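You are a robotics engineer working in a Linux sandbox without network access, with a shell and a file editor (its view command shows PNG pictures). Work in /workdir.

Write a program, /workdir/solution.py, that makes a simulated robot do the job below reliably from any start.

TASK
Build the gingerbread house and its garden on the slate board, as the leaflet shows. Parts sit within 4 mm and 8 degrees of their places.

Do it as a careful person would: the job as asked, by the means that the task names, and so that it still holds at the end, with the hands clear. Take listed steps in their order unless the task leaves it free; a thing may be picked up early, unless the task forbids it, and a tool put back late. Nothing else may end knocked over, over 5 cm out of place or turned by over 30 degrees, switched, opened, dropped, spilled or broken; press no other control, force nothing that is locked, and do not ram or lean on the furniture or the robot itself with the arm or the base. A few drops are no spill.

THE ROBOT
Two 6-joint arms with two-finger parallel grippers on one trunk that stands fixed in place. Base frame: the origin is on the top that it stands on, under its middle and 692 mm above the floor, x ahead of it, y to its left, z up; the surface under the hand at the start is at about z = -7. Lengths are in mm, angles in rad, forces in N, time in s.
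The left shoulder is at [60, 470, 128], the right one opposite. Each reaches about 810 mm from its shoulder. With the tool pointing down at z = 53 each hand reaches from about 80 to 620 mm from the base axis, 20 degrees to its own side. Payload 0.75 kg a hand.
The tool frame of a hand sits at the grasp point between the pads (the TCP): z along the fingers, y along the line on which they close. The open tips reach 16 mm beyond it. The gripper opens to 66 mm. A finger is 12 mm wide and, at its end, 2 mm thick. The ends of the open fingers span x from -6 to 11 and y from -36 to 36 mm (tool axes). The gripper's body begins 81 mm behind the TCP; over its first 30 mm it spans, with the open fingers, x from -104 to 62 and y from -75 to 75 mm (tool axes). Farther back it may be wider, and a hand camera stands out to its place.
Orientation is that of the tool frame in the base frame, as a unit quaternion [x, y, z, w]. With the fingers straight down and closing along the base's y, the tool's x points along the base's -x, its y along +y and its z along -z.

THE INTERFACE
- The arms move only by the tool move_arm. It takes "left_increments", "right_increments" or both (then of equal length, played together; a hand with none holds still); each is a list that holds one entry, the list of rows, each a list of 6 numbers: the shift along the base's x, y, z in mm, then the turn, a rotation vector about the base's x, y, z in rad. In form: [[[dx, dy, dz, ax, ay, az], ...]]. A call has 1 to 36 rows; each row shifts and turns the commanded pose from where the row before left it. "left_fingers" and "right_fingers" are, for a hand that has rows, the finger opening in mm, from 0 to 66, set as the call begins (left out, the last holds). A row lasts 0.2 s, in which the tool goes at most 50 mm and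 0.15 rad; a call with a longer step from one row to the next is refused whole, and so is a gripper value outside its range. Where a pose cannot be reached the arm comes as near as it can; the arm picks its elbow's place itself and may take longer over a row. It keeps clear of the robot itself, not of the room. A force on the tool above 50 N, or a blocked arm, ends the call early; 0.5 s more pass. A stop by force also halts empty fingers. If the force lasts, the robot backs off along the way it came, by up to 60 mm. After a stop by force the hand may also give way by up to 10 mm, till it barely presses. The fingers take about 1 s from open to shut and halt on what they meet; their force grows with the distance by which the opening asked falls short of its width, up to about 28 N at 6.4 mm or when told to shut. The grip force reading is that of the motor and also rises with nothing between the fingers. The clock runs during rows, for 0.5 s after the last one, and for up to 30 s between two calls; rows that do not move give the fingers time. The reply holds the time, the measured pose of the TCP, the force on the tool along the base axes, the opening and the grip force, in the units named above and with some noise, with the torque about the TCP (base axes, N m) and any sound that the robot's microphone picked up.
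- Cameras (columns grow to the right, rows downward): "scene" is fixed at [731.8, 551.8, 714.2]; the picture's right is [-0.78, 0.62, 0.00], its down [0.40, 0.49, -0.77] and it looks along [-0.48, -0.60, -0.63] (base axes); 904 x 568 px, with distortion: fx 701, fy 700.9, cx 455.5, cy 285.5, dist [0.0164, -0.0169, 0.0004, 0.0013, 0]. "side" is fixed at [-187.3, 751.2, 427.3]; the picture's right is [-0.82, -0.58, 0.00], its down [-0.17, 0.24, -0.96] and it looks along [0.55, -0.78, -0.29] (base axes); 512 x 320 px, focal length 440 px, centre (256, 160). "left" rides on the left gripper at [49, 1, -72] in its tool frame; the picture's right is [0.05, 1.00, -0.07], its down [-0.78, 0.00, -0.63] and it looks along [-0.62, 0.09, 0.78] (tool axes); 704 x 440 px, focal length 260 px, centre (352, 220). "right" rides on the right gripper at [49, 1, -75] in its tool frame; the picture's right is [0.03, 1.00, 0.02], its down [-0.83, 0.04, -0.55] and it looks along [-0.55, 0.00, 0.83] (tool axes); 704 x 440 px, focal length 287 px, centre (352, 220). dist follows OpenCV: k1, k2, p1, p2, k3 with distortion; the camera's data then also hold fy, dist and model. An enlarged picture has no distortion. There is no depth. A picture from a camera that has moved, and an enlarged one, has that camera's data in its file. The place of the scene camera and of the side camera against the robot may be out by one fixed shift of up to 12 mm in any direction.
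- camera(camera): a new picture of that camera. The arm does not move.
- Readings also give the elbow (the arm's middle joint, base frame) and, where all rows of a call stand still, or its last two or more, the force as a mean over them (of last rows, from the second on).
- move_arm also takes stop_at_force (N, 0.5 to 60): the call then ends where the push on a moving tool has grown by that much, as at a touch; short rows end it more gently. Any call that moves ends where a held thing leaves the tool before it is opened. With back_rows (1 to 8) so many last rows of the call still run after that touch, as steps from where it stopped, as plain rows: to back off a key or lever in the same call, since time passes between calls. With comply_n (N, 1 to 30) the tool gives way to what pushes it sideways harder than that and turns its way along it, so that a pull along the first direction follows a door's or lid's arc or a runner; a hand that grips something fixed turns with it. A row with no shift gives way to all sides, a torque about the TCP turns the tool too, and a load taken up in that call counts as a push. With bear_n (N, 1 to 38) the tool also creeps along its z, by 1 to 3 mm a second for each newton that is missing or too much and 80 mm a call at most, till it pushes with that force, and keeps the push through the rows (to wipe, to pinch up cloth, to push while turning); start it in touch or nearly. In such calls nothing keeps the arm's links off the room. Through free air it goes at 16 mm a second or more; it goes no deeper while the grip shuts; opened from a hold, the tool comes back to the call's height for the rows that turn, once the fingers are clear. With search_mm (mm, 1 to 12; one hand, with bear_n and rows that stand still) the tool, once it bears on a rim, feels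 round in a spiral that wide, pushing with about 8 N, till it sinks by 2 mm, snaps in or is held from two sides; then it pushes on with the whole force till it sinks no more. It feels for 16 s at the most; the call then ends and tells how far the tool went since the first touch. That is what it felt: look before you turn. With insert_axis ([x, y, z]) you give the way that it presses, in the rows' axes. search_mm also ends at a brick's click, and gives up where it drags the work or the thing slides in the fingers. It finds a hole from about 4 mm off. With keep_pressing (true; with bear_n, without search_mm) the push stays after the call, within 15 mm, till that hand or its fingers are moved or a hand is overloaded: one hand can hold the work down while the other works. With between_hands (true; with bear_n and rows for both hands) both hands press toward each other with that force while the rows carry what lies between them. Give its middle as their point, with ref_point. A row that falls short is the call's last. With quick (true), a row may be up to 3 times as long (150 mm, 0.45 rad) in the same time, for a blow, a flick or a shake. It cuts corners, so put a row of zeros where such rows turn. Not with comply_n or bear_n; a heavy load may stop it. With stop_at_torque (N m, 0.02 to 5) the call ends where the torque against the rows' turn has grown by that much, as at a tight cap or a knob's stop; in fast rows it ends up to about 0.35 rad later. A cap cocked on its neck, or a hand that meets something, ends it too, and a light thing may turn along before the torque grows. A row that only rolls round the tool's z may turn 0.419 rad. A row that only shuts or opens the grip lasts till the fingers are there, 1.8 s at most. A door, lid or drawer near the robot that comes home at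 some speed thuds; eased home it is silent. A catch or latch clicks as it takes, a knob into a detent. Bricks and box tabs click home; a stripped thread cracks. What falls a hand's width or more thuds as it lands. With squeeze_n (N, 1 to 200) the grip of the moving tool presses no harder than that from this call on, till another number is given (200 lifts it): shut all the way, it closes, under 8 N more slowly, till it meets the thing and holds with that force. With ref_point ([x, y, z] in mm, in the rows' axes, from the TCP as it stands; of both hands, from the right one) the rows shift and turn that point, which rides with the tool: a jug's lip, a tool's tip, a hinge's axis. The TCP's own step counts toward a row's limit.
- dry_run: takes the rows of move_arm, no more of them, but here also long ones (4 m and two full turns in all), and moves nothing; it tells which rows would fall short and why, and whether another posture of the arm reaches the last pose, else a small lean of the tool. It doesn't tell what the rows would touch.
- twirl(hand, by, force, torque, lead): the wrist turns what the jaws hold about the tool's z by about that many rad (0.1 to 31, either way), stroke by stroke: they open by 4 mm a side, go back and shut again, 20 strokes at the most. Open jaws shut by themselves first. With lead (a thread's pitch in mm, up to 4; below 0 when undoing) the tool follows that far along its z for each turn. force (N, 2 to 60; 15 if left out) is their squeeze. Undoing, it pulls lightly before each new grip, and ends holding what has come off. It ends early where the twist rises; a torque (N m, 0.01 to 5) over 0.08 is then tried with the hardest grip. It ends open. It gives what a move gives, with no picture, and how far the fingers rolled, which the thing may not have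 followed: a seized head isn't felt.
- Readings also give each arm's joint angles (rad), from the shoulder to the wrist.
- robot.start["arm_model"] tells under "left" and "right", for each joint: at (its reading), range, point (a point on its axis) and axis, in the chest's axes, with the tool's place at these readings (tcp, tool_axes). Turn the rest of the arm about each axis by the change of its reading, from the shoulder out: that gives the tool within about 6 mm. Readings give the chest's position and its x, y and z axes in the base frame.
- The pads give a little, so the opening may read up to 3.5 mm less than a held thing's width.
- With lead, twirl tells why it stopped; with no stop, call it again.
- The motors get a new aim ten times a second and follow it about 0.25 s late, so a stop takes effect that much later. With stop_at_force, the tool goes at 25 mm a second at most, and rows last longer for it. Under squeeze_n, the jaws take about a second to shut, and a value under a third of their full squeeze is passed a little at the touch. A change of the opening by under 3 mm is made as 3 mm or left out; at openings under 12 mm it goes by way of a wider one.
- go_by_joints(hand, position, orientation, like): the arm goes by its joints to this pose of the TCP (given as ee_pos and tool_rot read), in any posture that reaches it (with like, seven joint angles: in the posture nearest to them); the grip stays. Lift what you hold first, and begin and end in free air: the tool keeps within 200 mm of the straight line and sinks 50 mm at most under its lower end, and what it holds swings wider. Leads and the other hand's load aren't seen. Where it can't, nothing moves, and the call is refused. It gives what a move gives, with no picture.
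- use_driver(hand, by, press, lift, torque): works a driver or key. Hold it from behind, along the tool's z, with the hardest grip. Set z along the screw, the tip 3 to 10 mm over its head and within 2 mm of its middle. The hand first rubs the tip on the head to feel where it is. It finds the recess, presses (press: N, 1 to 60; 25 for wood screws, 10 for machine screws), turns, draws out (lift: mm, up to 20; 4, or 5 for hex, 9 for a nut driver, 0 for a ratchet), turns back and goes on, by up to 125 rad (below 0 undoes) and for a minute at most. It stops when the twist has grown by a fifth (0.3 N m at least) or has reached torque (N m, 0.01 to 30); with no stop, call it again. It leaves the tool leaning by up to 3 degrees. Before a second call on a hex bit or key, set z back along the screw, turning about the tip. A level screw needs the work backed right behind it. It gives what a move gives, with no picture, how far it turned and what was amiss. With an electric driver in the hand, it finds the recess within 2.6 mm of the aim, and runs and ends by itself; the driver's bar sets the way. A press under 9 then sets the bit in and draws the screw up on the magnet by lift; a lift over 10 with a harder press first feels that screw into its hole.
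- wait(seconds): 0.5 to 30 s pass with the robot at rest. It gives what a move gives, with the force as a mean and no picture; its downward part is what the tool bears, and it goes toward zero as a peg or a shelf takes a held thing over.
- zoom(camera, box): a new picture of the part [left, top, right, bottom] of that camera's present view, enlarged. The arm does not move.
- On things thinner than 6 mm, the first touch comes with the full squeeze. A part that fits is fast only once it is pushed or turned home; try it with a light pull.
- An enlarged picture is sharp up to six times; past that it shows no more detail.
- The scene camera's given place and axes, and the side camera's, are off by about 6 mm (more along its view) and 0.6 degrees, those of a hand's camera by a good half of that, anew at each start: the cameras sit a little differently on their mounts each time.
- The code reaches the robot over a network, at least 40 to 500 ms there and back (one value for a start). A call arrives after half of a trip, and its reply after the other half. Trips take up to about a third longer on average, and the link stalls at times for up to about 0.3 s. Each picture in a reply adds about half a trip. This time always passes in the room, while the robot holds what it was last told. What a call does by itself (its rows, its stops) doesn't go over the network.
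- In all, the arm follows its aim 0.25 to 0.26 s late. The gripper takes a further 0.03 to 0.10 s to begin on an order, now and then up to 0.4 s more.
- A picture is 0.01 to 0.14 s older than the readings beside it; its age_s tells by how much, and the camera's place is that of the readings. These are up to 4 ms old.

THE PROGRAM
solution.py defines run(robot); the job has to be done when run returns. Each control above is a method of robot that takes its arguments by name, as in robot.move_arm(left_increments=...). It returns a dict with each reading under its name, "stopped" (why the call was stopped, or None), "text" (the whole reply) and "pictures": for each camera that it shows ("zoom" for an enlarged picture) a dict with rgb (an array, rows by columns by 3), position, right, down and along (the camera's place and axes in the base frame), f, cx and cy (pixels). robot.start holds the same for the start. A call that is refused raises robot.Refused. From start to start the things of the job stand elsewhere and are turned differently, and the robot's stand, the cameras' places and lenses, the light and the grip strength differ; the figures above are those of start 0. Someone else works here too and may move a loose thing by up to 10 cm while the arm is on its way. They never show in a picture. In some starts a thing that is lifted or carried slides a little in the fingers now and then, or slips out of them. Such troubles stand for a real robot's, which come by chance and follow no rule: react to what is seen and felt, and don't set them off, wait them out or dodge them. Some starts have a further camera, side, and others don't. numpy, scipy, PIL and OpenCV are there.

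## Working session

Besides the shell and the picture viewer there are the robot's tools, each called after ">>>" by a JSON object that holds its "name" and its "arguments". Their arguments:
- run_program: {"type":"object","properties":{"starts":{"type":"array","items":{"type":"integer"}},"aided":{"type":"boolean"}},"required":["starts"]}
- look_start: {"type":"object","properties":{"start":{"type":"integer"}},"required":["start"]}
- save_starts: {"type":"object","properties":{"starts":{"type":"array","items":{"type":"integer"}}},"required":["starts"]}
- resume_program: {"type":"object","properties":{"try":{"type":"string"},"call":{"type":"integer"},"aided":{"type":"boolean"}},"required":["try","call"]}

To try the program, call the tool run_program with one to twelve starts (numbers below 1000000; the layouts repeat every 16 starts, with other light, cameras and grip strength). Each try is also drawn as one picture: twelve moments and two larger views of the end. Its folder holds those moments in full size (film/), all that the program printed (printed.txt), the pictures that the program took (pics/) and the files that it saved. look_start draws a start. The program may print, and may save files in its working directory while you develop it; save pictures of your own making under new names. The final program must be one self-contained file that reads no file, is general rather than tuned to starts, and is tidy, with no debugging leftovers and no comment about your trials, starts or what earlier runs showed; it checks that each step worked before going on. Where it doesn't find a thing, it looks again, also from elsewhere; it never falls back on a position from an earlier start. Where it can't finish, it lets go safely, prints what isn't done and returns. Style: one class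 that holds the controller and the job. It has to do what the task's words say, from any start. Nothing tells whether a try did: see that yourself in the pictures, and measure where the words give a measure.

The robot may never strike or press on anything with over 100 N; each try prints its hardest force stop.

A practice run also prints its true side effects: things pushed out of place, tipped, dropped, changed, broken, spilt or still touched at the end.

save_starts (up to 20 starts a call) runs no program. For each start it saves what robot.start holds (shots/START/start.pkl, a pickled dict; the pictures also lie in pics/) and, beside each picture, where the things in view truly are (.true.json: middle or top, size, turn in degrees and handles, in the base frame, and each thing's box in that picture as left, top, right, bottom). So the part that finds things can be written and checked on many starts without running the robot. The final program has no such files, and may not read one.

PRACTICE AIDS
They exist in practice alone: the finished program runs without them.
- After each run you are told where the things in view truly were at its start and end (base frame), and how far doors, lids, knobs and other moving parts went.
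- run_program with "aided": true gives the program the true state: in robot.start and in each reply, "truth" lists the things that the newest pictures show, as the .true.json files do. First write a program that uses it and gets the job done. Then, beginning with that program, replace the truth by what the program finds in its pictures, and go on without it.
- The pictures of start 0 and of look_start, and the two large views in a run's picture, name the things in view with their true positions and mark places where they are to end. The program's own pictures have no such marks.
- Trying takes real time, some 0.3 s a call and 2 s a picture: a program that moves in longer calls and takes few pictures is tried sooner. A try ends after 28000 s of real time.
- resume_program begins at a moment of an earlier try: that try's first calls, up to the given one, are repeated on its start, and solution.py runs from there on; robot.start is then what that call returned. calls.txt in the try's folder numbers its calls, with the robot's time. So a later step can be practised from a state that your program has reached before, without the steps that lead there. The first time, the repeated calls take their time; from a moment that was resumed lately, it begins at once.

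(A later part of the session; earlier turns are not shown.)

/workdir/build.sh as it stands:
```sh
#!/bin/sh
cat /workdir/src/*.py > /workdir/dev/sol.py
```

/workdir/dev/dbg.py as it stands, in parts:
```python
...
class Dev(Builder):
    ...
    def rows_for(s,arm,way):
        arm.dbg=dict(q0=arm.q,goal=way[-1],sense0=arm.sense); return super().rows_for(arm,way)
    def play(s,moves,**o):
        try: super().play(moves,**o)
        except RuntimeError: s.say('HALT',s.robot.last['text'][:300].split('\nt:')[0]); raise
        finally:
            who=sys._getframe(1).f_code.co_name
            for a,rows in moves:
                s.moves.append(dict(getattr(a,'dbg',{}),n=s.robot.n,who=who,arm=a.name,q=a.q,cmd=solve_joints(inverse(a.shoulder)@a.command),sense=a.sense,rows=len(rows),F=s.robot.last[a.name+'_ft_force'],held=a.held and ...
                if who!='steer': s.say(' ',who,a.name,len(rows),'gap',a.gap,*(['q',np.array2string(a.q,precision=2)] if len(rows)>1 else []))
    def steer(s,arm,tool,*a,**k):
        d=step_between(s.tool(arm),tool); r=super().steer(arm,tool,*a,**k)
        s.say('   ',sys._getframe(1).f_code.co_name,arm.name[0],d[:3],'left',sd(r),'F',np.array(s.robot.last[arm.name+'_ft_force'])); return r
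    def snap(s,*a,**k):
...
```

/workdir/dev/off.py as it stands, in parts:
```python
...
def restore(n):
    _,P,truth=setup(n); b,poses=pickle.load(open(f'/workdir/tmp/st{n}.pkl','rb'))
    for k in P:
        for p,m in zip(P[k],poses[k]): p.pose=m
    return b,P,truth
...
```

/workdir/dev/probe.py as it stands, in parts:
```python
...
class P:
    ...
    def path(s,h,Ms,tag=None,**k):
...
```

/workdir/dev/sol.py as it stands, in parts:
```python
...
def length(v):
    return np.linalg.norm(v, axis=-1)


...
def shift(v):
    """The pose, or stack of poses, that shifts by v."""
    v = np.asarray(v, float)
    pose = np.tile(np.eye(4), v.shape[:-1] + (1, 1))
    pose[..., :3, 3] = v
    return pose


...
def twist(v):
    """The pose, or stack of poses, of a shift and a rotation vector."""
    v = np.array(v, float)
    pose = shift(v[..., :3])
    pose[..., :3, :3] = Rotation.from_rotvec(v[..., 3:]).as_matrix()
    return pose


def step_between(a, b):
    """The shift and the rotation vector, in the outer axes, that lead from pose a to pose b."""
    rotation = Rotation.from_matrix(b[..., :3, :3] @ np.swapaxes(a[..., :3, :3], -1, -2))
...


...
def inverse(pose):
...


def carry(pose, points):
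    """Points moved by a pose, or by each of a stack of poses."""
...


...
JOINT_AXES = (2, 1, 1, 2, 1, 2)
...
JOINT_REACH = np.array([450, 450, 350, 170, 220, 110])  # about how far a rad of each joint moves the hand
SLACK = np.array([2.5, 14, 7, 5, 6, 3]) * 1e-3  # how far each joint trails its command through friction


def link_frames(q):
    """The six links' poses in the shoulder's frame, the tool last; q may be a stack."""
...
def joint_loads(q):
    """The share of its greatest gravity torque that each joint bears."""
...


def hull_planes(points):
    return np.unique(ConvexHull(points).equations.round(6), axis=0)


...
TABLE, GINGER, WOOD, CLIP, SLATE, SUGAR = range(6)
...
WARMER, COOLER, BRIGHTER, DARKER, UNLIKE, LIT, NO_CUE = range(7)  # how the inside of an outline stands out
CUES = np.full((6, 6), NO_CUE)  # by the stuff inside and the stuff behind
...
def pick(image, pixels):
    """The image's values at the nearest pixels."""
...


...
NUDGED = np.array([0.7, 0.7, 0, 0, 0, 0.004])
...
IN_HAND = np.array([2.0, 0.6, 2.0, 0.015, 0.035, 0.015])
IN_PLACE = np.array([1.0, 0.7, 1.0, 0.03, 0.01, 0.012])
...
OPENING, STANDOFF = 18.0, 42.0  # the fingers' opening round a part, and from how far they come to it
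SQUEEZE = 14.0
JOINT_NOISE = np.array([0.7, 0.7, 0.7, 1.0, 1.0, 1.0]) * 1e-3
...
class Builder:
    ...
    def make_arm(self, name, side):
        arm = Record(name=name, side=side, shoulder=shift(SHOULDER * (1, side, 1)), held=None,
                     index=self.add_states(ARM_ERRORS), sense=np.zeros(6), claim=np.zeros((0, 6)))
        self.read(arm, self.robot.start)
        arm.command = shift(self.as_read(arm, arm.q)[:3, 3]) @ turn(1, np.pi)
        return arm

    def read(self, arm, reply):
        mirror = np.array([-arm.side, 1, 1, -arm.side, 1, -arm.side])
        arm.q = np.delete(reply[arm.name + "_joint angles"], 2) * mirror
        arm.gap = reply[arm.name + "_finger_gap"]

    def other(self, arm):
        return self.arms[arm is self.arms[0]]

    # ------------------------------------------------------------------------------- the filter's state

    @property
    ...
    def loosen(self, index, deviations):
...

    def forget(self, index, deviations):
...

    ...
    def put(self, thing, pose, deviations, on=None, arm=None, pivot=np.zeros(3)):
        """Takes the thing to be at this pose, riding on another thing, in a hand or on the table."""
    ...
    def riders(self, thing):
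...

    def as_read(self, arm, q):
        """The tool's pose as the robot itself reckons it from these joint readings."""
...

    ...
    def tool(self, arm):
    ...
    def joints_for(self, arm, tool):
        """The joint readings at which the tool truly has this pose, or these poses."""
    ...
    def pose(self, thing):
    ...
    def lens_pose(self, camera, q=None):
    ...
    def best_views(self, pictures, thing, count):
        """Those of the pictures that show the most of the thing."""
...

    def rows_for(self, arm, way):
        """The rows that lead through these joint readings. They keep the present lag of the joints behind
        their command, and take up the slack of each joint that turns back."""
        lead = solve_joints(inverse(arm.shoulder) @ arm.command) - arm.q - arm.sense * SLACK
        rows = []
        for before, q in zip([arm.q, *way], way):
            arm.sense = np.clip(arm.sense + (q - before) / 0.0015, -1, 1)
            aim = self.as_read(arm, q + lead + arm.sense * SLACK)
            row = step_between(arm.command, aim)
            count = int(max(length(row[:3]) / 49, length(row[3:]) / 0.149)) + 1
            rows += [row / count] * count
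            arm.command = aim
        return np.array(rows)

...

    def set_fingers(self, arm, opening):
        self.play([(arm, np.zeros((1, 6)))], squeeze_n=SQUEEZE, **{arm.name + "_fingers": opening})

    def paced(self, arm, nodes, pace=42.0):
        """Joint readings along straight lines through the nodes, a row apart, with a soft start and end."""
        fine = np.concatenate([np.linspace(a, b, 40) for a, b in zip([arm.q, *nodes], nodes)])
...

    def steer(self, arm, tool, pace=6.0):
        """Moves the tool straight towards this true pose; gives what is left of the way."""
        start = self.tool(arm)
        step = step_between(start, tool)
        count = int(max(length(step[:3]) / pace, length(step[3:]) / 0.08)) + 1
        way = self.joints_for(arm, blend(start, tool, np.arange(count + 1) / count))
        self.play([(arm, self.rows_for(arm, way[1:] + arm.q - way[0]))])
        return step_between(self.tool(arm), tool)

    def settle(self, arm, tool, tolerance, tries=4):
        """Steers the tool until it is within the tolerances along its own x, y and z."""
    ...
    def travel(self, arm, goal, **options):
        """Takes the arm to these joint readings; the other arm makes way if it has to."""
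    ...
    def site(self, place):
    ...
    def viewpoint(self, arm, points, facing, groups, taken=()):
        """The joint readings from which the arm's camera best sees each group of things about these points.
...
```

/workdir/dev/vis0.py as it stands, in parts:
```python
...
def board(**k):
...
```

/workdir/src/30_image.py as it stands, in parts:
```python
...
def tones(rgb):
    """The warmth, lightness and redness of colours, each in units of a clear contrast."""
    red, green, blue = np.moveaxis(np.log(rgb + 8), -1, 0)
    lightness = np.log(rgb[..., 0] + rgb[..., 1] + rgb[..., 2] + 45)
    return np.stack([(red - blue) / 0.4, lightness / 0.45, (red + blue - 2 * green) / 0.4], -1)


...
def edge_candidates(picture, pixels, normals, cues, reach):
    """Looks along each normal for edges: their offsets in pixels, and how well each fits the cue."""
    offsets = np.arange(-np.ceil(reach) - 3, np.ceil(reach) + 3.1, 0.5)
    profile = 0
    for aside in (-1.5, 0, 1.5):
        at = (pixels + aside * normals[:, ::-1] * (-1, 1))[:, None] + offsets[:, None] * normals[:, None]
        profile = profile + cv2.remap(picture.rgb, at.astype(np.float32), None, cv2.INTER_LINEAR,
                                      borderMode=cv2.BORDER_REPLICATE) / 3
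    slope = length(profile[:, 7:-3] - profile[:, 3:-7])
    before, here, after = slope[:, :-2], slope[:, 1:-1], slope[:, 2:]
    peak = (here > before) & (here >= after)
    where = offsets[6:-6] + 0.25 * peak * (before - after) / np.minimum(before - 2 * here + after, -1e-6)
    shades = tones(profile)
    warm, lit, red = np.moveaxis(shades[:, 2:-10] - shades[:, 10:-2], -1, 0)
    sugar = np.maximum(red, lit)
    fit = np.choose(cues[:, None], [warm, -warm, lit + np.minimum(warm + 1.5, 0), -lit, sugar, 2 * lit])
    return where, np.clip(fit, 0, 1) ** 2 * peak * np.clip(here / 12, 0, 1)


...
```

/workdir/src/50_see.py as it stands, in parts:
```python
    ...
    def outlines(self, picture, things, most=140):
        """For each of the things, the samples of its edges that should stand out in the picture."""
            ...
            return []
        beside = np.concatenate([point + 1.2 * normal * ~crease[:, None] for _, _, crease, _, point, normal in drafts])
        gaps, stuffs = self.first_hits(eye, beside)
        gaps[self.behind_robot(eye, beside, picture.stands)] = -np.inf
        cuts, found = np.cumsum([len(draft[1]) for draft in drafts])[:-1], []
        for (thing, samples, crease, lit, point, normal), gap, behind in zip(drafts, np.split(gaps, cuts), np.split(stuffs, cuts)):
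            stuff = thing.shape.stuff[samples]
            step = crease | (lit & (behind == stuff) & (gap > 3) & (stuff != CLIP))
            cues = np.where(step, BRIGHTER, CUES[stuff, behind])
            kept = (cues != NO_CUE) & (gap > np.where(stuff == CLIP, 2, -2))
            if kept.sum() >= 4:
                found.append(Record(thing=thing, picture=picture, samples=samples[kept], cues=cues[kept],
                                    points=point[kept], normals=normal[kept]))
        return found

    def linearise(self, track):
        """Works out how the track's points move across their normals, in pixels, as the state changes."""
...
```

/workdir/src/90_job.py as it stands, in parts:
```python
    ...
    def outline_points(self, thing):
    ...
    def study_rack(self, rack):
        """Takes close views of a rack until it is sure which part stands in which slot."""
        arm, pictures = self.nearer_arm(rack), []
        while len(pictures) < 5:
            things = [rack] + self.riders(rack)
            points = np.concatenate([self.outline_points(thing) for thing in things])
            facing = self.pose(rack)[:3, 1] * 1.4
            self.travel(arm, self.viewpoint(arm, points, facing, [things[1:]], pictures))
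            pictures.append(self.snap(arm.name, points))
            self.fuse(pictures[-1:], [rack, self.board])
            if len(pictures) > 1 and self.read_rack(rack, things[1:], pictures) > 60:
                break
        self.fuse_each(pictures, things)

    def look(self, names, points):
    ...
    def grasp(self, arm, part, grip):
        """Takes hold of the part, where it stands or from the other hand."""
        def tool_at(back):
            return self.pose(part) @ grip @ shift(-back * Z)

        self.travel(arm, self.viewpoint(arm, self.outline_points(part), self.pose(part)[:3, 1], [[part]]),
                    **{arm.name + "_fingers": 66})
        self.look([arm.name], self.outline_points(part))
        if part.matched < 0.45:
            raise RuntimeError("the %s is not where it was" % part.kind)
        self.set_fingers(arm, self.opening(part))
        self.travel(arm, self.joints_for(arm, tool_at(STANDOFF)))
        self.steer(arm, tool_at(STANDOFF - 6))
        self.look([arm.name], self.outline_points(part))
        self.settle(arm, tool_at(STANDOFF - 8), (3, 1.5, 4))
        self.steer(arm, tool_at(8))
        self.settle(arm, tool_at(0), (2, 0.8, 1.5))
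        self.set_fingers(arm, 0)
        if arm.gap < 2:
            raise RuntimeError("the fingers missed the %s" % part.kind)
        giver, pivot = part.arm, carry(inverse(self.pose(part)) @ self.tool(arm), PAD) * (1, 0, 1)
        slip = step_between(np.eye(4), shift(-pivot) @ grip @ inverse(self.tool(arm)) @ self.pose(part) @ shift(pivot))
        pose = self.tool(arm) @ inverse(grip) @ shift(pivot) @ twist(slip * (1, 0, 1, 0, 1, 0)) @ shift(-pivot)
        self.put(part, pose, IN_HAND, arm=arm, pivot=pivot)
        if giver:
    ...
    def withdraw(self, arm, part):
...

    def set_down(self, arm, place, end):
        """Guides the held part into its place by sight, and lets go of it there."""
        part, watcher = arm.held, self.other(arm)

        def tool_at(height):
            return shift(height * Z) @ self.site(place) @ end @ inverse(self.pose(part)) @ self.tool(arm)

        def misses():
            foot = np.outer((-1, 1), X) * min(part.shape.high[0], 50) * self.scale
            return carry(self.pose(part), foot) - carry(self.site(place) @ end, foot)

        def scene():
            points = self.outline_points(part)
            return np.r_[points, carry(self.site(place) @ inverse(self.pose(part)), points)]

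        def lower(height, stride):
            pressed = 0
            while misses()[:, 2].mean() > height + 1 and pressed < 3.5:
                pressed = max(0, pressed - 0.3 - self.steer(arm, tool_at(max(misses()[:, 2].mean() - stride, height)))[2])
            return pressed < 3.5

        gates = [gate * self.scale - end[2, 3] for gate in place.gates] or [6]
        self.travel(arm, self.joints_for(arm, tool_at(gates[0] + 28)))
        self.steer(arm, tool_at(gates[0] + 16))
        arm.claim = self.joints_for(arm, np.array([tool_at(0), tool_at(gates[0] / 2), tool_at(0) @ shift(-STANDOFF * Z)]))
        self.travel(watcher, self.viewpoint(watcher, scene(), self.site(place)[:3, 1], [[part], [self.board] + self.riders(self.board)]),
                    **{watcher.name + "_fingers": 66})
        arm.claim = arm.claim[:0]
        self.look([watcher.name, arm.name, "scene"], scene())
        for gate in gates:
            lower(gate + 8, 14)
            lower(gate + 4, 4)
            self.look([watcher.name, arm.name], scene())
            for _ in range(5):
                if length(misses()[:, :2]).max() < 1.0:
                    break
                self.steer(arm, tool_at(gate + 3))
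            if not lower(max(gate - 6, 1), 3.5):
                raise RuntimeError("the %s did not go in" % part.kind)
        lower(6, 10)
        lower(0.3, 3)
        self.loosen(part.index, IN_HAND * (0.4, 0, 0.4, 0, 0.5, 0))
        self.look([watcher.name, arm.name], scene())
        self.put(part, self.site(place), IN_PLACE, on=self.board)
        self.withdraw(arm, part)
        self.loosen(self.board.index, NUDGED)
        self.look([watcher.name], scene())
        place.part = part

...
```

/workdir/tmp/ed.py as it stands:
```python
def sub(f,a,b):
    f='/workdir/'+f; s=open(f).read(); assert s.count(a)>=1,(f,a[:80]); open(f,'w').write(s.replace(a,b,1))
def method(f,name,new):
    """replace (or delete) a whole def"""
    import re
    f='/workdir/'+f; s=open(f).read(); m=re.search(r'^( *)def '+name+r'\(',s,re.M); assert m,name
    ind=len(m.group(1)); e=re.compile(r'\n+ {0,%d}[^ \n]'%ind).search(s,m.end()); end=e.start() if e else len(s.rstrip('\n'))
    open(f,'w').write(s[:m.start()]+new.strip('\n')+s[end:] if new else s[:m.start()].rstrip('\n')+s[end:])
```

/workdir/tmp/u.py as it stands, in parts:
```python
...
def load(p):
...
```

```bash
cd /workdir && PYTHONPATH=tmp python3 - <<'E'
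from ed import *
sub('src/10_math.py','''SLACK = np.array([2.5, 14, 7, 5, 6, 3]) * 1e-3  # how far each joint trails its command through friction
''','''STIFFNESS = np.array([100, 105, 135, 27, 50, 20])  # of the joints, in N m a rad
SLACK = np.array([[2.2, 2, 1, 2.5, 3, 1.2], [0, 24, 8, 2, 5, 0]]) * 1e-3  # their lag from friction: bare, and by load
SAG = np.array([0, 33, 3, 13, 16, 0]) * 1e-3  # how far they sink below their command, by load
TARE = np.array([0, 0.83, 0.2, 0, 0, 0])  # what their torques read with neither friction nor touch, by load
''')
sub('src/10_math.py','''def hull_planes(points):''','''def joint_slack(q):
    return SLACK[0] + SLACK[1] * np.abs(joint_loads(q))


def hull_planes(points):''')
sub('src/40_state.py','sense=np.zeros(6), claim','lead=np.zeros(6), lead_doubt=100.0, claim')
sub('src/40_state.py','''        arm.gap = reply[arm.name + "_finger_gap"]
''','''        arm.gap = reply[arm.name + "_finger_gap"]
        frames = link_frames(arm.q)
        axes = frames[range(6), :3, JOINT_AXES]
        torques = (np.cross(axes, frames[3, :3, 3] - frames[:, :3, 3]) @ reply[arm.name + "_ft_force"] / 1000
                   + axes @ reply[arm.name + "_wrist_torque"])
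        arm.effort = (TARE * joint_loads(arm.q) - torques) / STIFFNESS  # how far each motor pulls ahead of its joint
''')
method('src/70_move.py','rows_for','''
    def aim(self, arm, q, effort):
        """The command that holds these joint readings with this effort, but for the arm's own lead."""
        return self.as_read(arm, q + np.clip(effort, -joint_slack(q), joint_slack(q)) - SAG * joint_loads(q))

    def rows_for(self, arm, way):
        """The rows that lead through these joint readings, with each joint's friction taken up."""
        rows, sense = [], np.zeros(6)
        for before, q in zip([arm.q, *way], way):
            sense = np.clip(sense + (q - before) / 0.002, -1, 1)
            aim = self.aim(arm, q, sense * joint_slack(q))
            aim = shift(aim[:3, 3]) @ twist(arm.lead) @ shift(-aim[:3, 3]) @ aim
            row = step_between(arm.command, aim)
            count = int(max(length(row[:3]) / 49, length(row[3:]) / 0.149)) + 1
            rows += [row / count] * count
            arm.command = aim
            arm.lead_doubt += length((q - before) * JOINT_REACH) / 250
        return np.array(rows)
''')
method('src/70_move.py','play','''
    def play(self, moves, touching=False, **options):
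        """Runs the rows of one arm or of both together. Unless it may be touching something, an arm learns
        how far its command has to lead it. Raises RuntimeError if an arm was stopped."""
        count = max(len(rows) for _, rows in moves)
        padded = {arm.name + "_increments": np.pad(rows, ((0, count - len(rows)), (0, 0))) for arm, rows in moves}
        for first in range(0, count, 36):
            reply = self.robot.move_arm(**{key: [rows[first:first + 36].tolist()] for key, rows in padded.items()}, **options)
            for arm in self.arms:
                self.read(arm, reply)
            halted = reply["stopped"] or "out of reach" in reply["text"]
            for arm, _ in moves:
                self.forget(arm.index[24:], JOINT_NOISE)
                if halted:
                    arm.command, arm.lead_doubt = self.as_read(arm, arm.q), 100.0
                if halted or not touching:
                    arm.lead_doubt /= arm.lead_doubt + 1
                    arm.lead += arm.lead_doubt * (step_between(self.aim(arm, arm.q, arm.effort), arm.command) - arm.lead)
            if halted:
                raise RuntimeError("an arm was stopped: %s" % (reply["stopped"] or "out of reach"))

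    def pressure(self, arm):
        """How hard the hand presses down, from the shoulder's torque beyond its friction."""
        return (arm.effort - joint_slack(arm.q))[1] * STIFFNESS[1] * 1000 / length(link_frames(arm.q)[5, :2, 3])
''')
method('src/70_move.py','set_fingers','''
    def set_fingers(self, arm, opening):
        rows = np.pad(self.rows_for(arm, [arm.q]), ((0, 5), (0, 0)))
        self.play([(arm, rows)], True, squeeze_n=SQUEEZE, **{arm.name + "_fingers": opening})
''')
sub('src/70_move.py','def steer(self, arm, tool, pace=6.0):','def steer(self, arm, tool, touching=False):')
sub('src/70_move.py','length(step[:3]) / pace, length(step[3:]) / 0.08','length(step[:3]) / 7, length(step[3:]) / 0.08')
sub('src/70_move.py','self.play([(arm, self.rows_for(arm, way[1:] + arm.q - way[0]))])','self.play([(arm, self.rows_for(arm, way[1:] + arm.q - way[0]))], touching)')
sub('src/40_state.py','''        return arm

    def read''','''        arm.lead = step_between(self.aim(arm, arm.q, 0), arm.command)
        return arm

    def read''')
sub('src/40_state.py','lead=np.zeros(6), lead_doubt','lead_doubt')
sub('src/50_see.py','np.where(step, BRIGHTER,','np.where(step, LIT,')
sub('dev/dbg.py',",sense0=arm.sense)",",effort0=arm.effort,lead=arm.lead.copy())")
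sub('dev/dbg.py',"def play(s,moves,**o):\n        try: super().play(moves,**o)","def play(s,moves,*t,**o):\n        try: super().play(moves,*t,**o)")
sub('dev/dbg.py',"sense=a.sense,","effort=a.effort,touch=t,")
sub('dev/dbg.py',"'F',np.array(s.robot.last[arm.name+'_ft_force']))","'P %.1f'%s.pressure(arm))")
E
./build.sh; cat > tmp/col.py <<'E'
import sys; sys.path[:0]=['/workdir/dev']
from off import *
import sol
np.set_printoptions(precision=2,suppress=True,linewidth=200)
sol.CUES[GINGER,WOOD]=COOLER
for n in range(96,112):
    b,P,truth=restore(n); D=[];E=[]
    for r in b.racks:
        for p in b.best_views(P['rack'],r,3):
            p.pose=b.lens_pose(p.camera,p.q)
            for t in b.outlines(p,r.stock):
                b.linearise(t); d=np.log(pick(p.rgb,t.pixels-3*t.across)+8)-np.log(pick(p.rgb,t.pixels+3*t.across)+8)
                D.append(d[t.cues==COOLER]); E.append(d[t.cues==LIT])
    D=np.concatenate(D); E=np.concatenate(E)
    f=lambda v:np.percentile(v,[20,50])
    print(n,len(D),'R/B',f(D[:,0]-D[:,2]),'R/G',f(D[:,0]-D[:,1]),'dark',f(-D[:,1]),'lit',f(E.mean(1)))
E
python3 tmp/col.py
```

```text
96 2257 R/B [0.09 0.37] R/G [0.08 0.16] dark [-0.49 -0.14] lit [-0.05  0.4 ]
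97 2332 R/B [0.14 0.45] R/G [0.08 0.19] dark [-0.35 -0.01] lit [0.32 0.6 ]
98 2302 R/B [0.3  0.68] R/G [0.09 0.17] dark [-0.51 -0.16] lit [0.01 0.29]
99 2328 R/B [0.07 0.55] R/G [0.06 0.17] dark [-0.51 -0.06] lit [0.25 0.52]
100 2143 R/B [0.17 0.62] R/G [0.11 0.18] dark [-0.48 -0.  ] lit [0.1  0.55]
101 2357 R/B [0.09 0.3 ] R/G [0.09 0.17] dark [-0.41 -0.12] lit [0.13 0.39]
102 2549 R/B [0.18 0.63] R/G [0.12 0.22] dark [-0.39  0.01] lit [0.03 0.42]
103 2479 R/B [0.2  0.61] R/G [0.1  0.19] dark [-0.43 -0.02] lit [0.15 0.78]
104 2417 R/B [0.55 0.87] R/G [0.14 0.21] dark [-0.37  0.05] lit [-0.14  0.36]
105 2391 R/B [0.06 0.4 ] R/G [0.1  0.19] dark [-0.52 -0.12] lit [0.21 0.5 ]
106 2171 R/B [0.06 0.56] R/G [0.07 0.17] dark [-0.44 -0.01] lit [0.27 0.61]
107 2242 R/B [0.23 0.61] R/G [0.09 0.17] dark [-0.47 -0.13] lit [0.1  0.48]
108 2040 R/B [0.08 0.39] R/G [0.06 0.21] dark [-0.23 -0.01] lit [-0.13  0.31]
109 2433 R/B [0.32 0.7 ] R/G [0.13 0.26] dark [-0.42  0.09] lit [0.29 0.62]
110 2247 R/B [0.15 0.38] R/G [0.1  0.17] dark [-0.43 -0.01] lit [0.25 0.55]
111 2384 R/B [0.26 0.71] R/G [0.13 0.24] dark [-0.41  0.1 ] lit [0.2  0.73]
```

```bash
cd /workdir && PYTHONPATH=tmp python3 - <<'E'
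from ed import *
sub('src/30_image.py','[(red - blue) / 0.4, lightness','[(red - blue) / 0.9 + (red - green) / 0.22, lightness')
sub('src/30_image.py','np.clip(here / 12, 0, 1)','np.clip(here / 9, 0, 1)')
method('src/90_job.py','set_down','''
    def set_down(self, arm, place, end):
        """Guides the held part into its place by sight, and lets go of it there."""
        part, watcher = arm.held, self.other(arm)

        def tool_at(height):
            return shift(height * Z) @ self.site(place) @ end @ inverse(self.pose(part)) @ self.tool(arm)

        def scene():
            points = self.outline_points(part)
            return np.r_[points, carry(self.site(place) @ inverse(self.pose(part)), points)]

        def lower(levels):
            for level in levels:
                for _ in range(2):
                    short = -self.steer(arm, tool_at(level), True)[2]
                    if short + self.pressure(arm) / 2 < 3.2:
                        break
                else:
                    return False
            return True

        gates = [gate * self.scale - end[2, 3] for gate in place.gates] or [4]
        self.travel(arm, self.joints_for(arm, tool_at(gates[0] + 26)))
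        arm.claim = self.joints_for(arm, np.array([tool_at(0), tool_at(gates[0] / 2), tool_at(0) @ shift(-STANDOFF * Z)]))
        self.travel(watcher, self.viewpoint(watcher, scene(), self.site(place)[:3, 1], [[part], [self.board] + self.riders(self.board)]),
                    **{watcher.name + "_fingers": 66})
        arm.claim = arm.claim[:0]
        self.look([watcher.name, arm.name, "scene"], scene())
        self.steer(arm, tool_at(gates[0] + 17))
        self.steer(arm, tool_at(gates[0] + 10))
        for gate, floor in zip(gates, [gate + 10 for gate in gates[1:]] + [2]):
            for _ in range(4):
                self.steer(arm, tool_at(gate + 4), gate < gates[0])
                self.look([watcher.name, arm.name], scene())
                if lower([max(gate - 3, 1), max(gate - 6.5, 0.5)]):
                    break
                self.loosen(part.index, IN_HAND * (0.5, 0, 0.5, 0, 1, 0))
            else:
                raise RuntimeError("the %s did not go in" % part.kind)
            if not lower(np.arange(floor, gate - 9, 9)[::-1]):
                raise RuntimeError("the %s stuck" % part.kind)
        lower([0])
        self.loosen(part.index, IN_HAND * (0.4, 0, 0.4, 0, 0.5, 0))
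        self.look([watcher.name, arm.name], scene())
        self.put(part, self.site(place), IN_PLACE, on=self.board)
        self.withdraw(arm, part)
        self.loosen(self.board.index, NUDGED)
        self.look([watcher.name], scene())
        place.part = part
''')
sub('src/90_job.py','part.matched < 0.45','part.matched < 0.4')
sub('src/90_job.py','''        self.steer(arm, tool_at(STANDOFF - 6))
        self.look([arm.name], self.outline_points(part))
        self.settle(arm, tool_at(STANDOFF - 8), (3, 1.5, 4))
        self.steer(arm, tool_at(8))
''','''        self.look([arm.name], self.outline_points(part))
        self.steer(arm, tool_at(STANDOFF - 10))
        self.steer(arm, tool_at(10))
''')
sub('src/90_job.py','while len(pictures) < 5:','while len(pictures) < 4:')
E
./build.sh
```

```text
(no output)
```

>>> {"name": "run_program", "arguments": {"starts": [111,101]}}

```text
start 111: the program ran to its end; ended at 658 s after 494 calls; force stops 0; side effects: none; picture: runs/014_start111/film.png
truly, at the start (base frame, mm): slate board middle [318.0, 66.0, 0.0], turned -6.0 degrees; gingerbread side wall middle [403.0, 369.0, 46.0], turned 106.0 degrees; gingerbread side wall middle [445.0, 381.0, 46.0], turned 106.0 degrees; gingerbread gable middle [488.0, 393.0, 74.0], turned 106.0 degrees; gingerbread gable middle [530.0, 405.0, 74.0], turned 106.0 degrees; gingerbread lower tree half middle [379.0, -215.0, 48.0], turned -84.0 degrees; gingerbread lower tree half middle [339.0, -220.0, 48.0], turned -84.0 degrees; gingerbread upper tree half middle [298.0, -224.0, 48.0], turned -84.0 degrees; gingerbread upper tree half middle [257.0, -229.0, 48.0], turned -84.0 degrees; gingerbread fence middle [135.0, -243.0, 25.0], turned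 96.0 degrees; gingerbread fence middle [176.0, -238.0, 25.0], turned 96.0 degrees; gingerbread toadstool middle [217.0, -233.0, 29.0], turned 97.0 degrees; gingerbread roof panel middle [318.0, 345.0, 50.0], turned 106.0 degrees; gingerbread roof panel middle [361.0, 357.0, 50.0], turned 106.0 degrees; candy stick middle [250.0, -454.0, -3.0], turned 31.0 degrees; narrow biscuit rack middle [257.0, -229.0, 5.0], turned -84.0 degrees
truly, at the end (base frame, mm): slate board middle [318.0, 66.0, 0.0], turned -6.0 degrees; gingerbread side wall middle [371.0, 102.0, 42.0], turned -96.0 degrees; gingerbread side wall middle [274.0, 112.0, 42.0], turned 84.0 degrees; gingerbread gable middle [327.0, 160.0, 70.0], turned 174.0 degrees; gingerbread gable middle [317.0, 54.0, 70.0], turned 175.0 degrees; gingerbread lower tree half middle [201.0, 24.0, 44.0], turned 174.0 degrees; gingerbread lower tree half middle [425.0, 1.0, 44.0], turned 174.0 degrees; gingerbread upper tree half middle [200.0, 24.0, 44.0], turned -96.0 degrees; gingerbread upper tree half middle [425.0, 2.0, 44.0], turned 84.0 degrees; gingerbread fence middle [377.0, -50.0, 21.0], turned 174.0 degrees; gingerbread fence middle [239.0, -36.0, 21.0], turned 174.0 degrees; gingerbread toadstool middle [269.0, 7.0, 25.0], turned 174.0 degrees; gingerbread roof panel middle [288.0, 110.0, 109.0], turned -96.0 degrees; gingerbread roof panel middle [357.0, 104.0, 109.0], turned 84.0 degrees; candy stick middle [250.0, -452.0, -3.0], turned 30.0 degrees; stick rest middle [224.0, -368.0, 5.0], turned 92.0 degrees
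~~~~~~~~~~^^^^^^^^^^^^^^
  File "/workdir/dev/sol.py", line 1189, in play
    raise RuntimeError("an arm was stopped: %s" % (reply["stopped"] or "out of reach"))
RuntimeError: an arm was stopped: stopped in row 5 (right hand): the held thing left the tool; the commanded pose is now the measured one

real 664 cpu 47 calls 494 placed 13

start 101: the program ran to its end; ended at 293 s after 230 calls; force stops 0; side effects: ginger twig is still touched; picture: runs/014_start101/film.png
truly, at the start (base frame, mm): slate board middle [301.0, -78.0, 4.0], turned -73.0 degrees; gingerbread side wall middle [129.0, 252.0, 48.0], turned 80.0 degrees; gingerbread side wall middle [170.0, 245.0, 48.0], turned 80.0 degrees; gingerbread gable middle [294.0, 223.0, 74.0], turned 80.0 degrees; gingerbread gable middle [335.0, 216.0, 74.0], turned 80.0 degrees; gingerbread lower tree half middle [350.0, -330.0, 50.0], turned 95.0 degrees; gingerbread lower tree half middle [466.0, -319.0, 50.0], turned -85.0 degrees; gingerbread upper tree half middle [428.0, -323.0, 50.0], turned 95.0 degrees; gingerbread upper tree half middle [389.0, -326.0, 50.0], turned -85.0 degrees; gingerbread fence middle [234.0, -340.0, 28.0], turned 95.0 degrees; gingerbread fence middle [273.0, -337.0, 28.0], turned 95.0 degrees; gingerbread toadstool middle [311.0, -316.0, 32.0], turned 95.0 degrees; gingerbread roof panel middle [211.0, 238.0, 52.0], turned 80.0 degrees; gingerbread roof panel middle [252.0, 231.0, 52.0], turned 80.0 degrees; candy stick middle [127.0, -272.0, 1.0], turned -8.0 degrees; rooibos box middle [539.0, -30.0, 50.0], turned 121.0 degrees
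truly, at the end (base frame, mm): slate board middle [301.0, -78.0, 4.0], turned -73.0 degrees; gingerbread side wall middle [129.0, 252.0, 48.0], turned 80.0 degrees; gingerbread side wall middle [170.0, 245.0, 48.0], turned 80.0 degrees; gingerbread gable middle [294.0, 223.0, 74.0], turned 80.0 degrees; gingerbread gable middle [335.0, 216.0, 74.0], turned 80.0 degrees; gingerbread lower tree half middle [290.0, -193.0, 45.0], turned -73.0 degrees; gingerbread lower tree half middle [221.0, 10.0, 46.0], turned -73.0 degrees; gingerbread upper tree half middle [428.0, -323.0, 50.0], turned 95.0 degrees; gingerbread upper tree half middle [284.0, -194.0, 86.0], turned -163.0 degrees; gingerbread fence middle [181.0, -45.0, 24.0], turned 107.0 degrees; gingerbread fence middle [220.0, -172.0, 24.0], turned 107.0 degrees; gingerbread toadstool middle [231.0, -57.0, 28.0], turned -73.0 degrees; gingerbread roof panel middle [211.0, 238.0, 52.0], turned 80.0 degrees; gingerbread roof panel middle [252.0, 231.0, 52.0], turned 80.0 degrees; candy stick middle [127.0, -272.0, 1.0], turned -8.0 degrees; narrow biscuit rack middle [350.0, -330.0, 9.0], turned -85.0 degrees
.py", line 1597, in carry_out
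    self.set_down(plan.part.arm, plan.place, plan.end)
    ~~~~~~~~~~~~~^^^^^^^^^^^^^^^^^^^^^^^^^^^^^^^^^^^^^
  File "/workdir/dev/sol.py", line 1580, in set_down
    raise RuntimeError("the %s did not go in" % part.kind)
RuntimeError: the upper tree half did not go in

real 296 cpu 25 calls 230 placed 5
```

```bash
cd /workdir/runs; tac 014_start101/log.txt | sed '/PLAN/q' | tac | grep '^ *[0-9]' | cut -c1-150 | sed -n '1p;12,42p'; tac 014_start111/log.txt | sed '/PLAN/q' | tac | grep '^ *[0-9]' | cut -c1-150; python3 ../tmp/mont.py /workdir/tmp/a.png 3 0.6 $(ls 014_start101/v*.jpg | tail -9 | head -3) $(ls 014_start101/v*.jpg | tail -2) $(ls 014_start111/v*.jpg | tail -4)
```

```text
 184   246   23 PLAN upper tree half 1.4 [('right', '0,79/0')] [ 0.  0. 18.  0.  0.  0.]
 195   265   23     grasp r [ 1.3  0.  31. ] left [-1.5 -0.6 -1.2 -0.1  0.1 -0.1] P -10.5
 196   268   23   travel right 12 gap 6.1 q [ 0.89  0.03  1.65 -0.05  1.5   0.5 ]
 197   271   23   travel left 6 gap 66.1 q [-0.81  0.38  1.45 -0.95  0.89  2.02]
 200   271   24     fuse ['l', 'r', 's'] bo:327/0.95/0.5 fe:332/0.82/0.5 lo:330/0.34/0.6 up*:286/0.96/0.8
 200   271   24       inhand [ 0.1 -0.1  0.3  0.2 -0.1 -0.5]
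 201   273   24     set_down r [ -2.3  -1.4 -10. ] left [0.1 0.5 1.3 0.2 0.3 0.3] P -1.0
 202   274   24     set_down r [ 0.1  0.5 -5.7] left [ 0.2  1.   1.1  0.1 -0.1  0.4] P -0.8
 203   274   24     set_down r [ 0.2  1.  -4.9] left [ 0.5  1.2  0.6  0.2 -0.2  0.1] P 0.3
 205   274   24     fuse ['l', 'r'] bo:192/0.89/0.0 fe:154/0.79/0.1 lo:189/0.32/0.1 up*:215/0.93/0.4
 205   274   24       inhand [ 0.2 -0.1  0.2  0.1 -0.2 -0.4]
 206   276   24     lower r [ 0.4  0.9 -6.3] left [ 0.5  1.1  1.7  0.3 -0.1 -0. ] P -0.3
 207   277   24     lower r [ 0.5  1.1 -1.8] left [ 0.8  0.5  0.6  0.  -0.1 -0.1] P -0.5
 208   278   24     lower r [ 0.8  0.5 -5.7] left [ 0.1  0.8  2.3 -0.  -0.   0. ] P -1.5
 209   278   24     lower r [ 0.1  0.8 -6.7] left [-0.1  0.4  1.8  0.  -0.1 -0. ] P 0.4
 210   280   24     lower r [-0.1  0.4 -7.2] left [ 0.4  0.9  0.8 -0.1  0.  -0. ] P -0.3
 211   280   24     set_down r [ 0.4  0.9 -5.2] left [-0.   0.3  1.3 -0.1 -0.   0.1] P -0.1
 213   280   24     fuse ['l', 'r'] bo:150/0.95/0.1 fe:154/0.86/0.1 lo:134/0.40/0.1 up*:135/0.94/0.5
 213   280   24       inhand [ 0.4 -0.   0.1  0.1 -0.1 -0.4]
 214   282   24     lower r [-0.3 -0.1 -5.5] left [-1.4 -0.7 -2.2 -0.3  0.4  0. ] P 4.2
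 215   283   24     lower r [-1.4 -0.7 -2.2] left [-1.4 -0.7 -2.2 -0.3  0.4  0. ] P 3.9
 216   284   24     set_down r [-1.4 -0.7  4.8] left [ 1.1 -1.  -1.7 -0.1  0.2 -0.2] P -11.0
 218   284   24     fuse ['l', 'r'] bo:153/0.92/0.1 fe:153/0.78/0.1 lo:161/0.52/0.7 up*:170/0.94/0.9
 218   284   24       inhand [ 0.6 -0.1 -0.3  0.1 -0.9 -0.3]
 219   285   24     lower r [ 0.9 -1.2 -8.6] left [ 0.4 -0.5 -2.5 -0.3  0.4 -0.1] P 3.7
 220   286   24     lower r [ 0.4 -0.5 -2.5] left [ 0.2 -0.8 -2.4 -0.4  0.3 -0.1] P 3.9
 221   287   24     set_down r [ 0.2 -0.8  4.6] left [-0.6 -0.   0.6  0.   0.1 -0. ] P -8.9
 223   287   25     fuse ['l', 'r'] bo:147/0.94/0.1 fe:153/0.81/0.1 lo:134/0.45/0.2 up*:134/0.92/0.7
 223   287   25       inhand [ 0.4 -0.  -0.1  0.1 -1.  -0.3]
 224   288   25     lower r [-0.6 -0.5 -6.9] left [-0.6 -0.3 -2.6 -0.5  0.3  0.1] P 5.0
 225   290   25     lower r [-0.6 -0.3 -2.6] left [-0.8 -0.5 -2.4 -0.4  0.2  0.1] P 5.9
 226   290   25     set_down r [-0.8 -0.5  4.6] left [-0.5 -0.7 -0.9  0.   0.   0. ] P -9.3
 480   638   47 PLAN candy stick 4.7 [('right', '15,10/20')] [  0.   0.   0.   0.   0. 180.]
 481   642   47   travel right 14 gap 65.9 q [ 1.05 -0.35  2.46 -0.33  1.44  1.41]
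 482   642   47     fuse ['r'] ca:8/0.50/3.5
 483   644   47   set_fingers right 6 gap 34.7 q [ 1.05 -0.35  2.46 -0.33  1.44  1.41]
 484   646   47   travel right 10 gap 23.7 q [ 0.22 -0.02  2.31 -0.07  1.15 -0.28]
 485   646   47     fuse ['r'] ca:96/0.99/0.5
 486   648   47     grasp r [-2.5 -1.4 -9.7] left [ 0.  -1.2  0.4 -0.1 -0.1 -0.2] P 0.3
 487   649   47     grasp r [ -6.1  -4.9 -20.4] left [-0.3 -0.3  1.1  0.1  0.  -0.1] P 0.1
 488   650   47     settle r [-3.1 -2.  -8.3] left [-2.6 -0.9 -2.8 -0.1  0.2 -0.1] P 27.7
 489   651   47     settle r [-2.6 -0.9 -2.8] left [-2.8 -1.  -3.3 -0.1  0.3 -0.1] P 27.1
 490   652   47     settle r [-2.8 -1.  -3.3] left [-2.  -0.9 -2.6 -0.2  0.5 -0.1] P 31.8
 491   653   47     settle r [-2.  -0.9 -2.6] left [-2.3 -0.9 -3.1 -0.2  0.6 -0.1] P 31.5
 492   655   47   set_fingers right 6 gap 19.2 q [ 0.22  0.05  2.39 -0.08  1.   -0.27]
 493   656   47     grasp r [0. 0. 6.] left [ 1.5  0.1  3.8  0.  -0.3 -0. ] P -5.9
 494   658   47 HALT t: 658.1
 494   658   47 Traceback (most recent call last):
```

View /workdir/tmp/a.png

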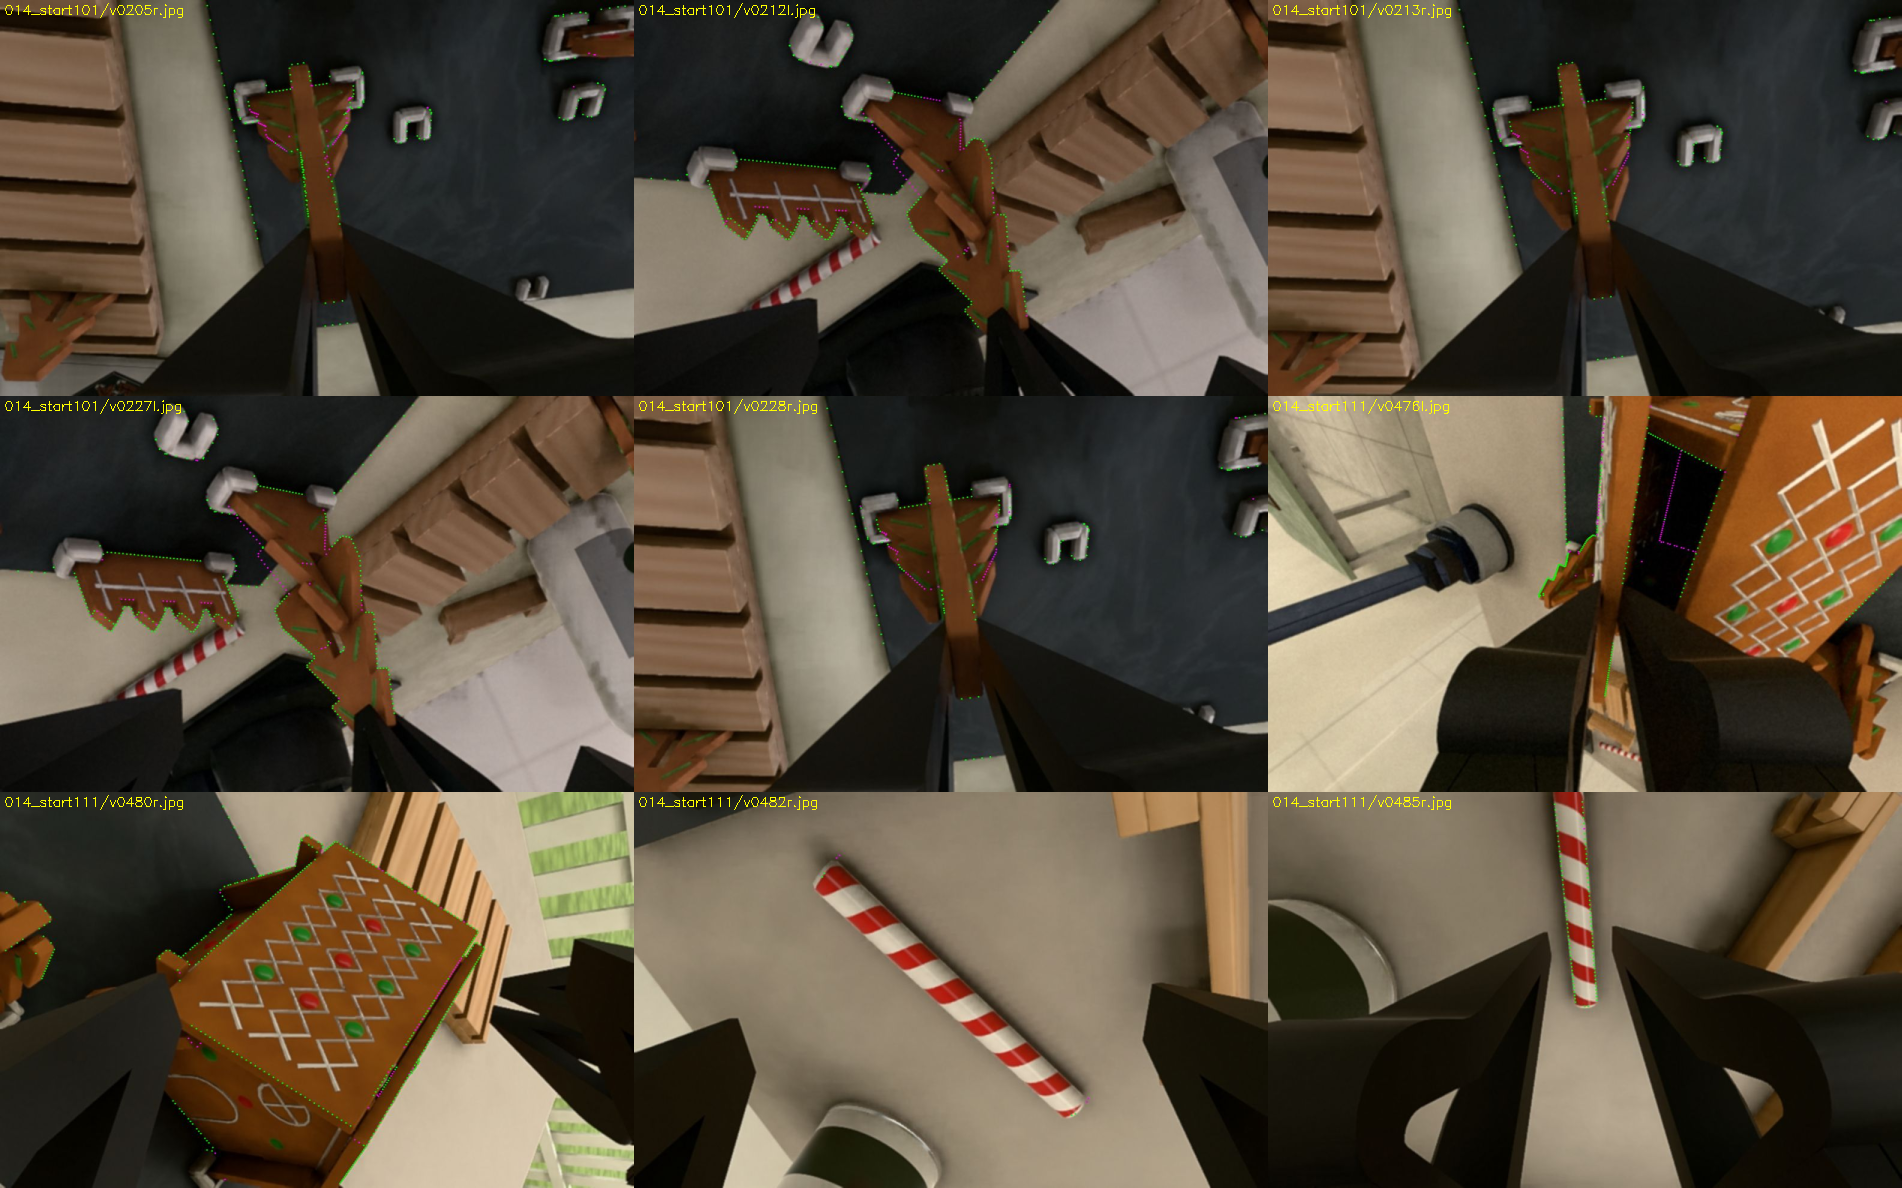

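```bash
cd /workdir/runs
grep -n 'DONE\|PLAN' 014_start101/log.txt | cut -c1-120;  grep 'DONE' 014_start111/log.txt | cut -c1-100; grep -B14 -m4 'DONE' 014_start101/log.txt | tail -15 | cut -c1-140; python3 - <<'E'
import pickle,numpy as np
np.set_printoptions(precision=1,suppress=True,linewidth=200)
for m in pickle.load(open('014_start111/moves.pkl','rb'))[-9:-3]: print(m['n'],m['F'],m['effort']*1e3,(m['q']-m['goal'])*1e3)
E
```

```text
35:  32    50   13 PLAN toadstool 0.4 [('right', '0,35/30')] [0. 0. 0. 0. 0. 0.]
65:  62    92   14 DONE toadstool [ 0.3  0.   0.6  0.1  0.  -0.4] scale 0.9711
66:  62    92   15 PLAN fence 1.0 [('right', '11,26/0')] [  0.   0.   0.   0.   0. 180.]
96:  92   128   16 DONE fence [-0.6  0.1  0.5 -0.2  0.2 -0.1] scale 0.9713
97:  92   128   16 PLAN fence 1.0 [('right', '11,26/0')] [  0.   0.   0.   0.   0. 180.]
128: 123   166   18 DONE fence [-0.9  0.8  1.  -0.5 -0.2 -0. ] scale 0.9714
129: 123   166   18 PLAN lower tree half 0.3 [('right', '10,66/10f')] [0. 0. 0. 0. 0. 0.]
159: 153   206   20 DONE lower tree half [-0.4 -0.   0.1  0.6  0.3  0.6] scale 0.9705
160: 153   206   20 PLAN lower tree half 1.7 [('right', '-10,66/-10')] [  0.   0.   0.   0.   0. 180.]
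191: 184   246   21 DONE lower tree half [-0.5  0.4  0.6 -0.1 -0.1  0.4] scale 0.9709
192: 184   246   23 PLAN upper tree half 1.4 [('right', '0,79/0')] [ 0.  0. 18.  0.  0.  0.]
  64    93   14 DONE toadstool [-0.3  0.2  0.9 -1.   0.   0.2] scale 1.0215
  94   127   16 DONE fence [ 0.6 -0.3  0.4 -2.1 -0.   0.2] scale 1.0210
 126   168   18 DONE fence [ 0.6  0.2  0.8 -1.2 -0.1 -0.1] scale 1.0204
 157   218   21 DONE lower tree half [ 0.2 -0.9  0.5  1.  -0.1  0. ] scale 1.0200
 189   270   24 DONE lower tree half [ 0.3 -0.1  0.8 -0.1 -0.  -0.1] scale 1.0204
 230   315   27 DONE upper tree half [-1.8  1.5  0.3 -0.1 -0.1 -0.3] scale 1.0207
 274   373   29 DONE upper tree half [-0.1 -0.7  0.5  0.1 -0.1  0.1] scale 1.0209
 304   413   32 DONE side wall [-0.3 -0.1  0.  -0.3  0.   0. ] scale 1.0208
 335   452   34 DONE side wall [ 0.6  0.   0.3  0.  -0.   0. ] scale 1.0208
 377   500   36 DONE gable [ 0.1  1.  -0.9 -0.1 -0.  -0.1] scale 1.0206
 420   551   39 DONE gable [ 0.8 -0.   0.4 -0.3 -0.1  0.1] scale 1.0208
 450   592   43 DONE roof panel [ 0.7  0.   0.4  0.3 -0.1  0. ] scale 1.0209
 480   638   47 DONE roof panel [-0.7  0.5 -0.5  0.3  0.1  0.1] scale 1.0210
 140   196   19     set_down r [  0.9   2.9 -11.5] left [-0.3  1.1  2.5 -0.3 -0.5  0.2] P -0.2
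 141   197   19     set_down r [-0.3  1.1 -4.5] left [-0.7  1.2  2.5  0.3 -0.3 -0.3] P 0.8
 142   198   19     set_down r [-0.7  1.2 -3.5] left [-0.6  0.3  0.5  0.1  0.  -0.2] P -0.1
 144   198   19     fuse ['l', 'r'] bo:184/0.79/0.5 na:197/0.40/0.4 fe:231/0.76/0.6 lo*:190/0.87/1.4
 144   198   19       inhand [-0.3 -0.4  0.1  0.4  0.1 -0.6]
 145   199   19     lower r [-0.1  0.3 -5.6] left [-0.1 -0.3  0.2  0.1  0.  -0. ] P 0.1
 146   200   19     lower r [-0.1 -0.3 -3.3] left [ 0.5 -0.3  0.4 -0.3 -0.2  0.1] P -0.4
 147   201   19     lower r [ 0.5 -0.3 -1.8] left [ 0.3 -0.5 -0.8 -0.3 -0.2  0.1] P 1.5
 149   201   19     fuse ['l', 'r'] bo:160/0.88/0.3 na:164/0.39/0.3 fe:221/0.79/0.4 lo*:146/0.84/1.2
 149   201   19       inhand [-0.1 -0.5 -0.2  0.4  0.3 -0.6]
 150   203   20   set_fingers right 6 gap 14.2 q [ 0.78  0.08  2.01  0.15  1.03 -1.27]
 151   204   20     withdraw r [ 0.5 -1.3  7.9] left [ 0.4 -1.9  2.   0.1 -0.2 -0.3] P -10.1
 152   206   20     withdraw r [ 2.6 -7.6 35.4] left [ 0.5 -1.8  0.1 -0.1 -0.1 -0.2] P -10.3
 153   206   20     fuse ['l'] bo:56/0.98/0.8 na:249/0.60/0.1 fe:155/0.81/0.8 lo:113/0.87/0.9
 153   206   20 DONE lower tree half [-0.4 -0.   0.1  0.6  0.3  0.6] scale 0.9705
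486 [1.7, -1.1, 5.2] [ 4.3 13.3  9.2 -2.4 -5.8  1.1] [ 3.2  2.6 -1.3  3.4 -0.4 -2.1]
487 [0.8, 1.7, 4.9] [-3.4 12.5  7.7 -2.  -5.9 -1.5] [ 3.2  4.2  0.  -3.  -4.   3.3]
488 [5.4, 3.5, 28.9] [ -4.4  68.4  48.2 -13.3 -11.4  -0.7] [  1.1  -4.2 -10.1   1.4  10.4  -2.5]
489 [5.8, 3.6, 28.8] [ -4.7  67.3  48.4 -13.  -12.5   0.7] [  1.1  -6.2 -10.1   1.4  10.4  -2.5]
490 [7.6, 4.0, 32.9] [ -4.   76.5  57.5 -15.8 -11.9  -1.8] [ 1.1 -9.2 -4.1  1.4  3.4 -2.5]
491 [3.3, 4.5, 31.1] [-10.6  76.   49.3  -5.6  -8.5   9.6] [  1.1 -11.2  -4.1   1.4   3.4  -2.5]
```

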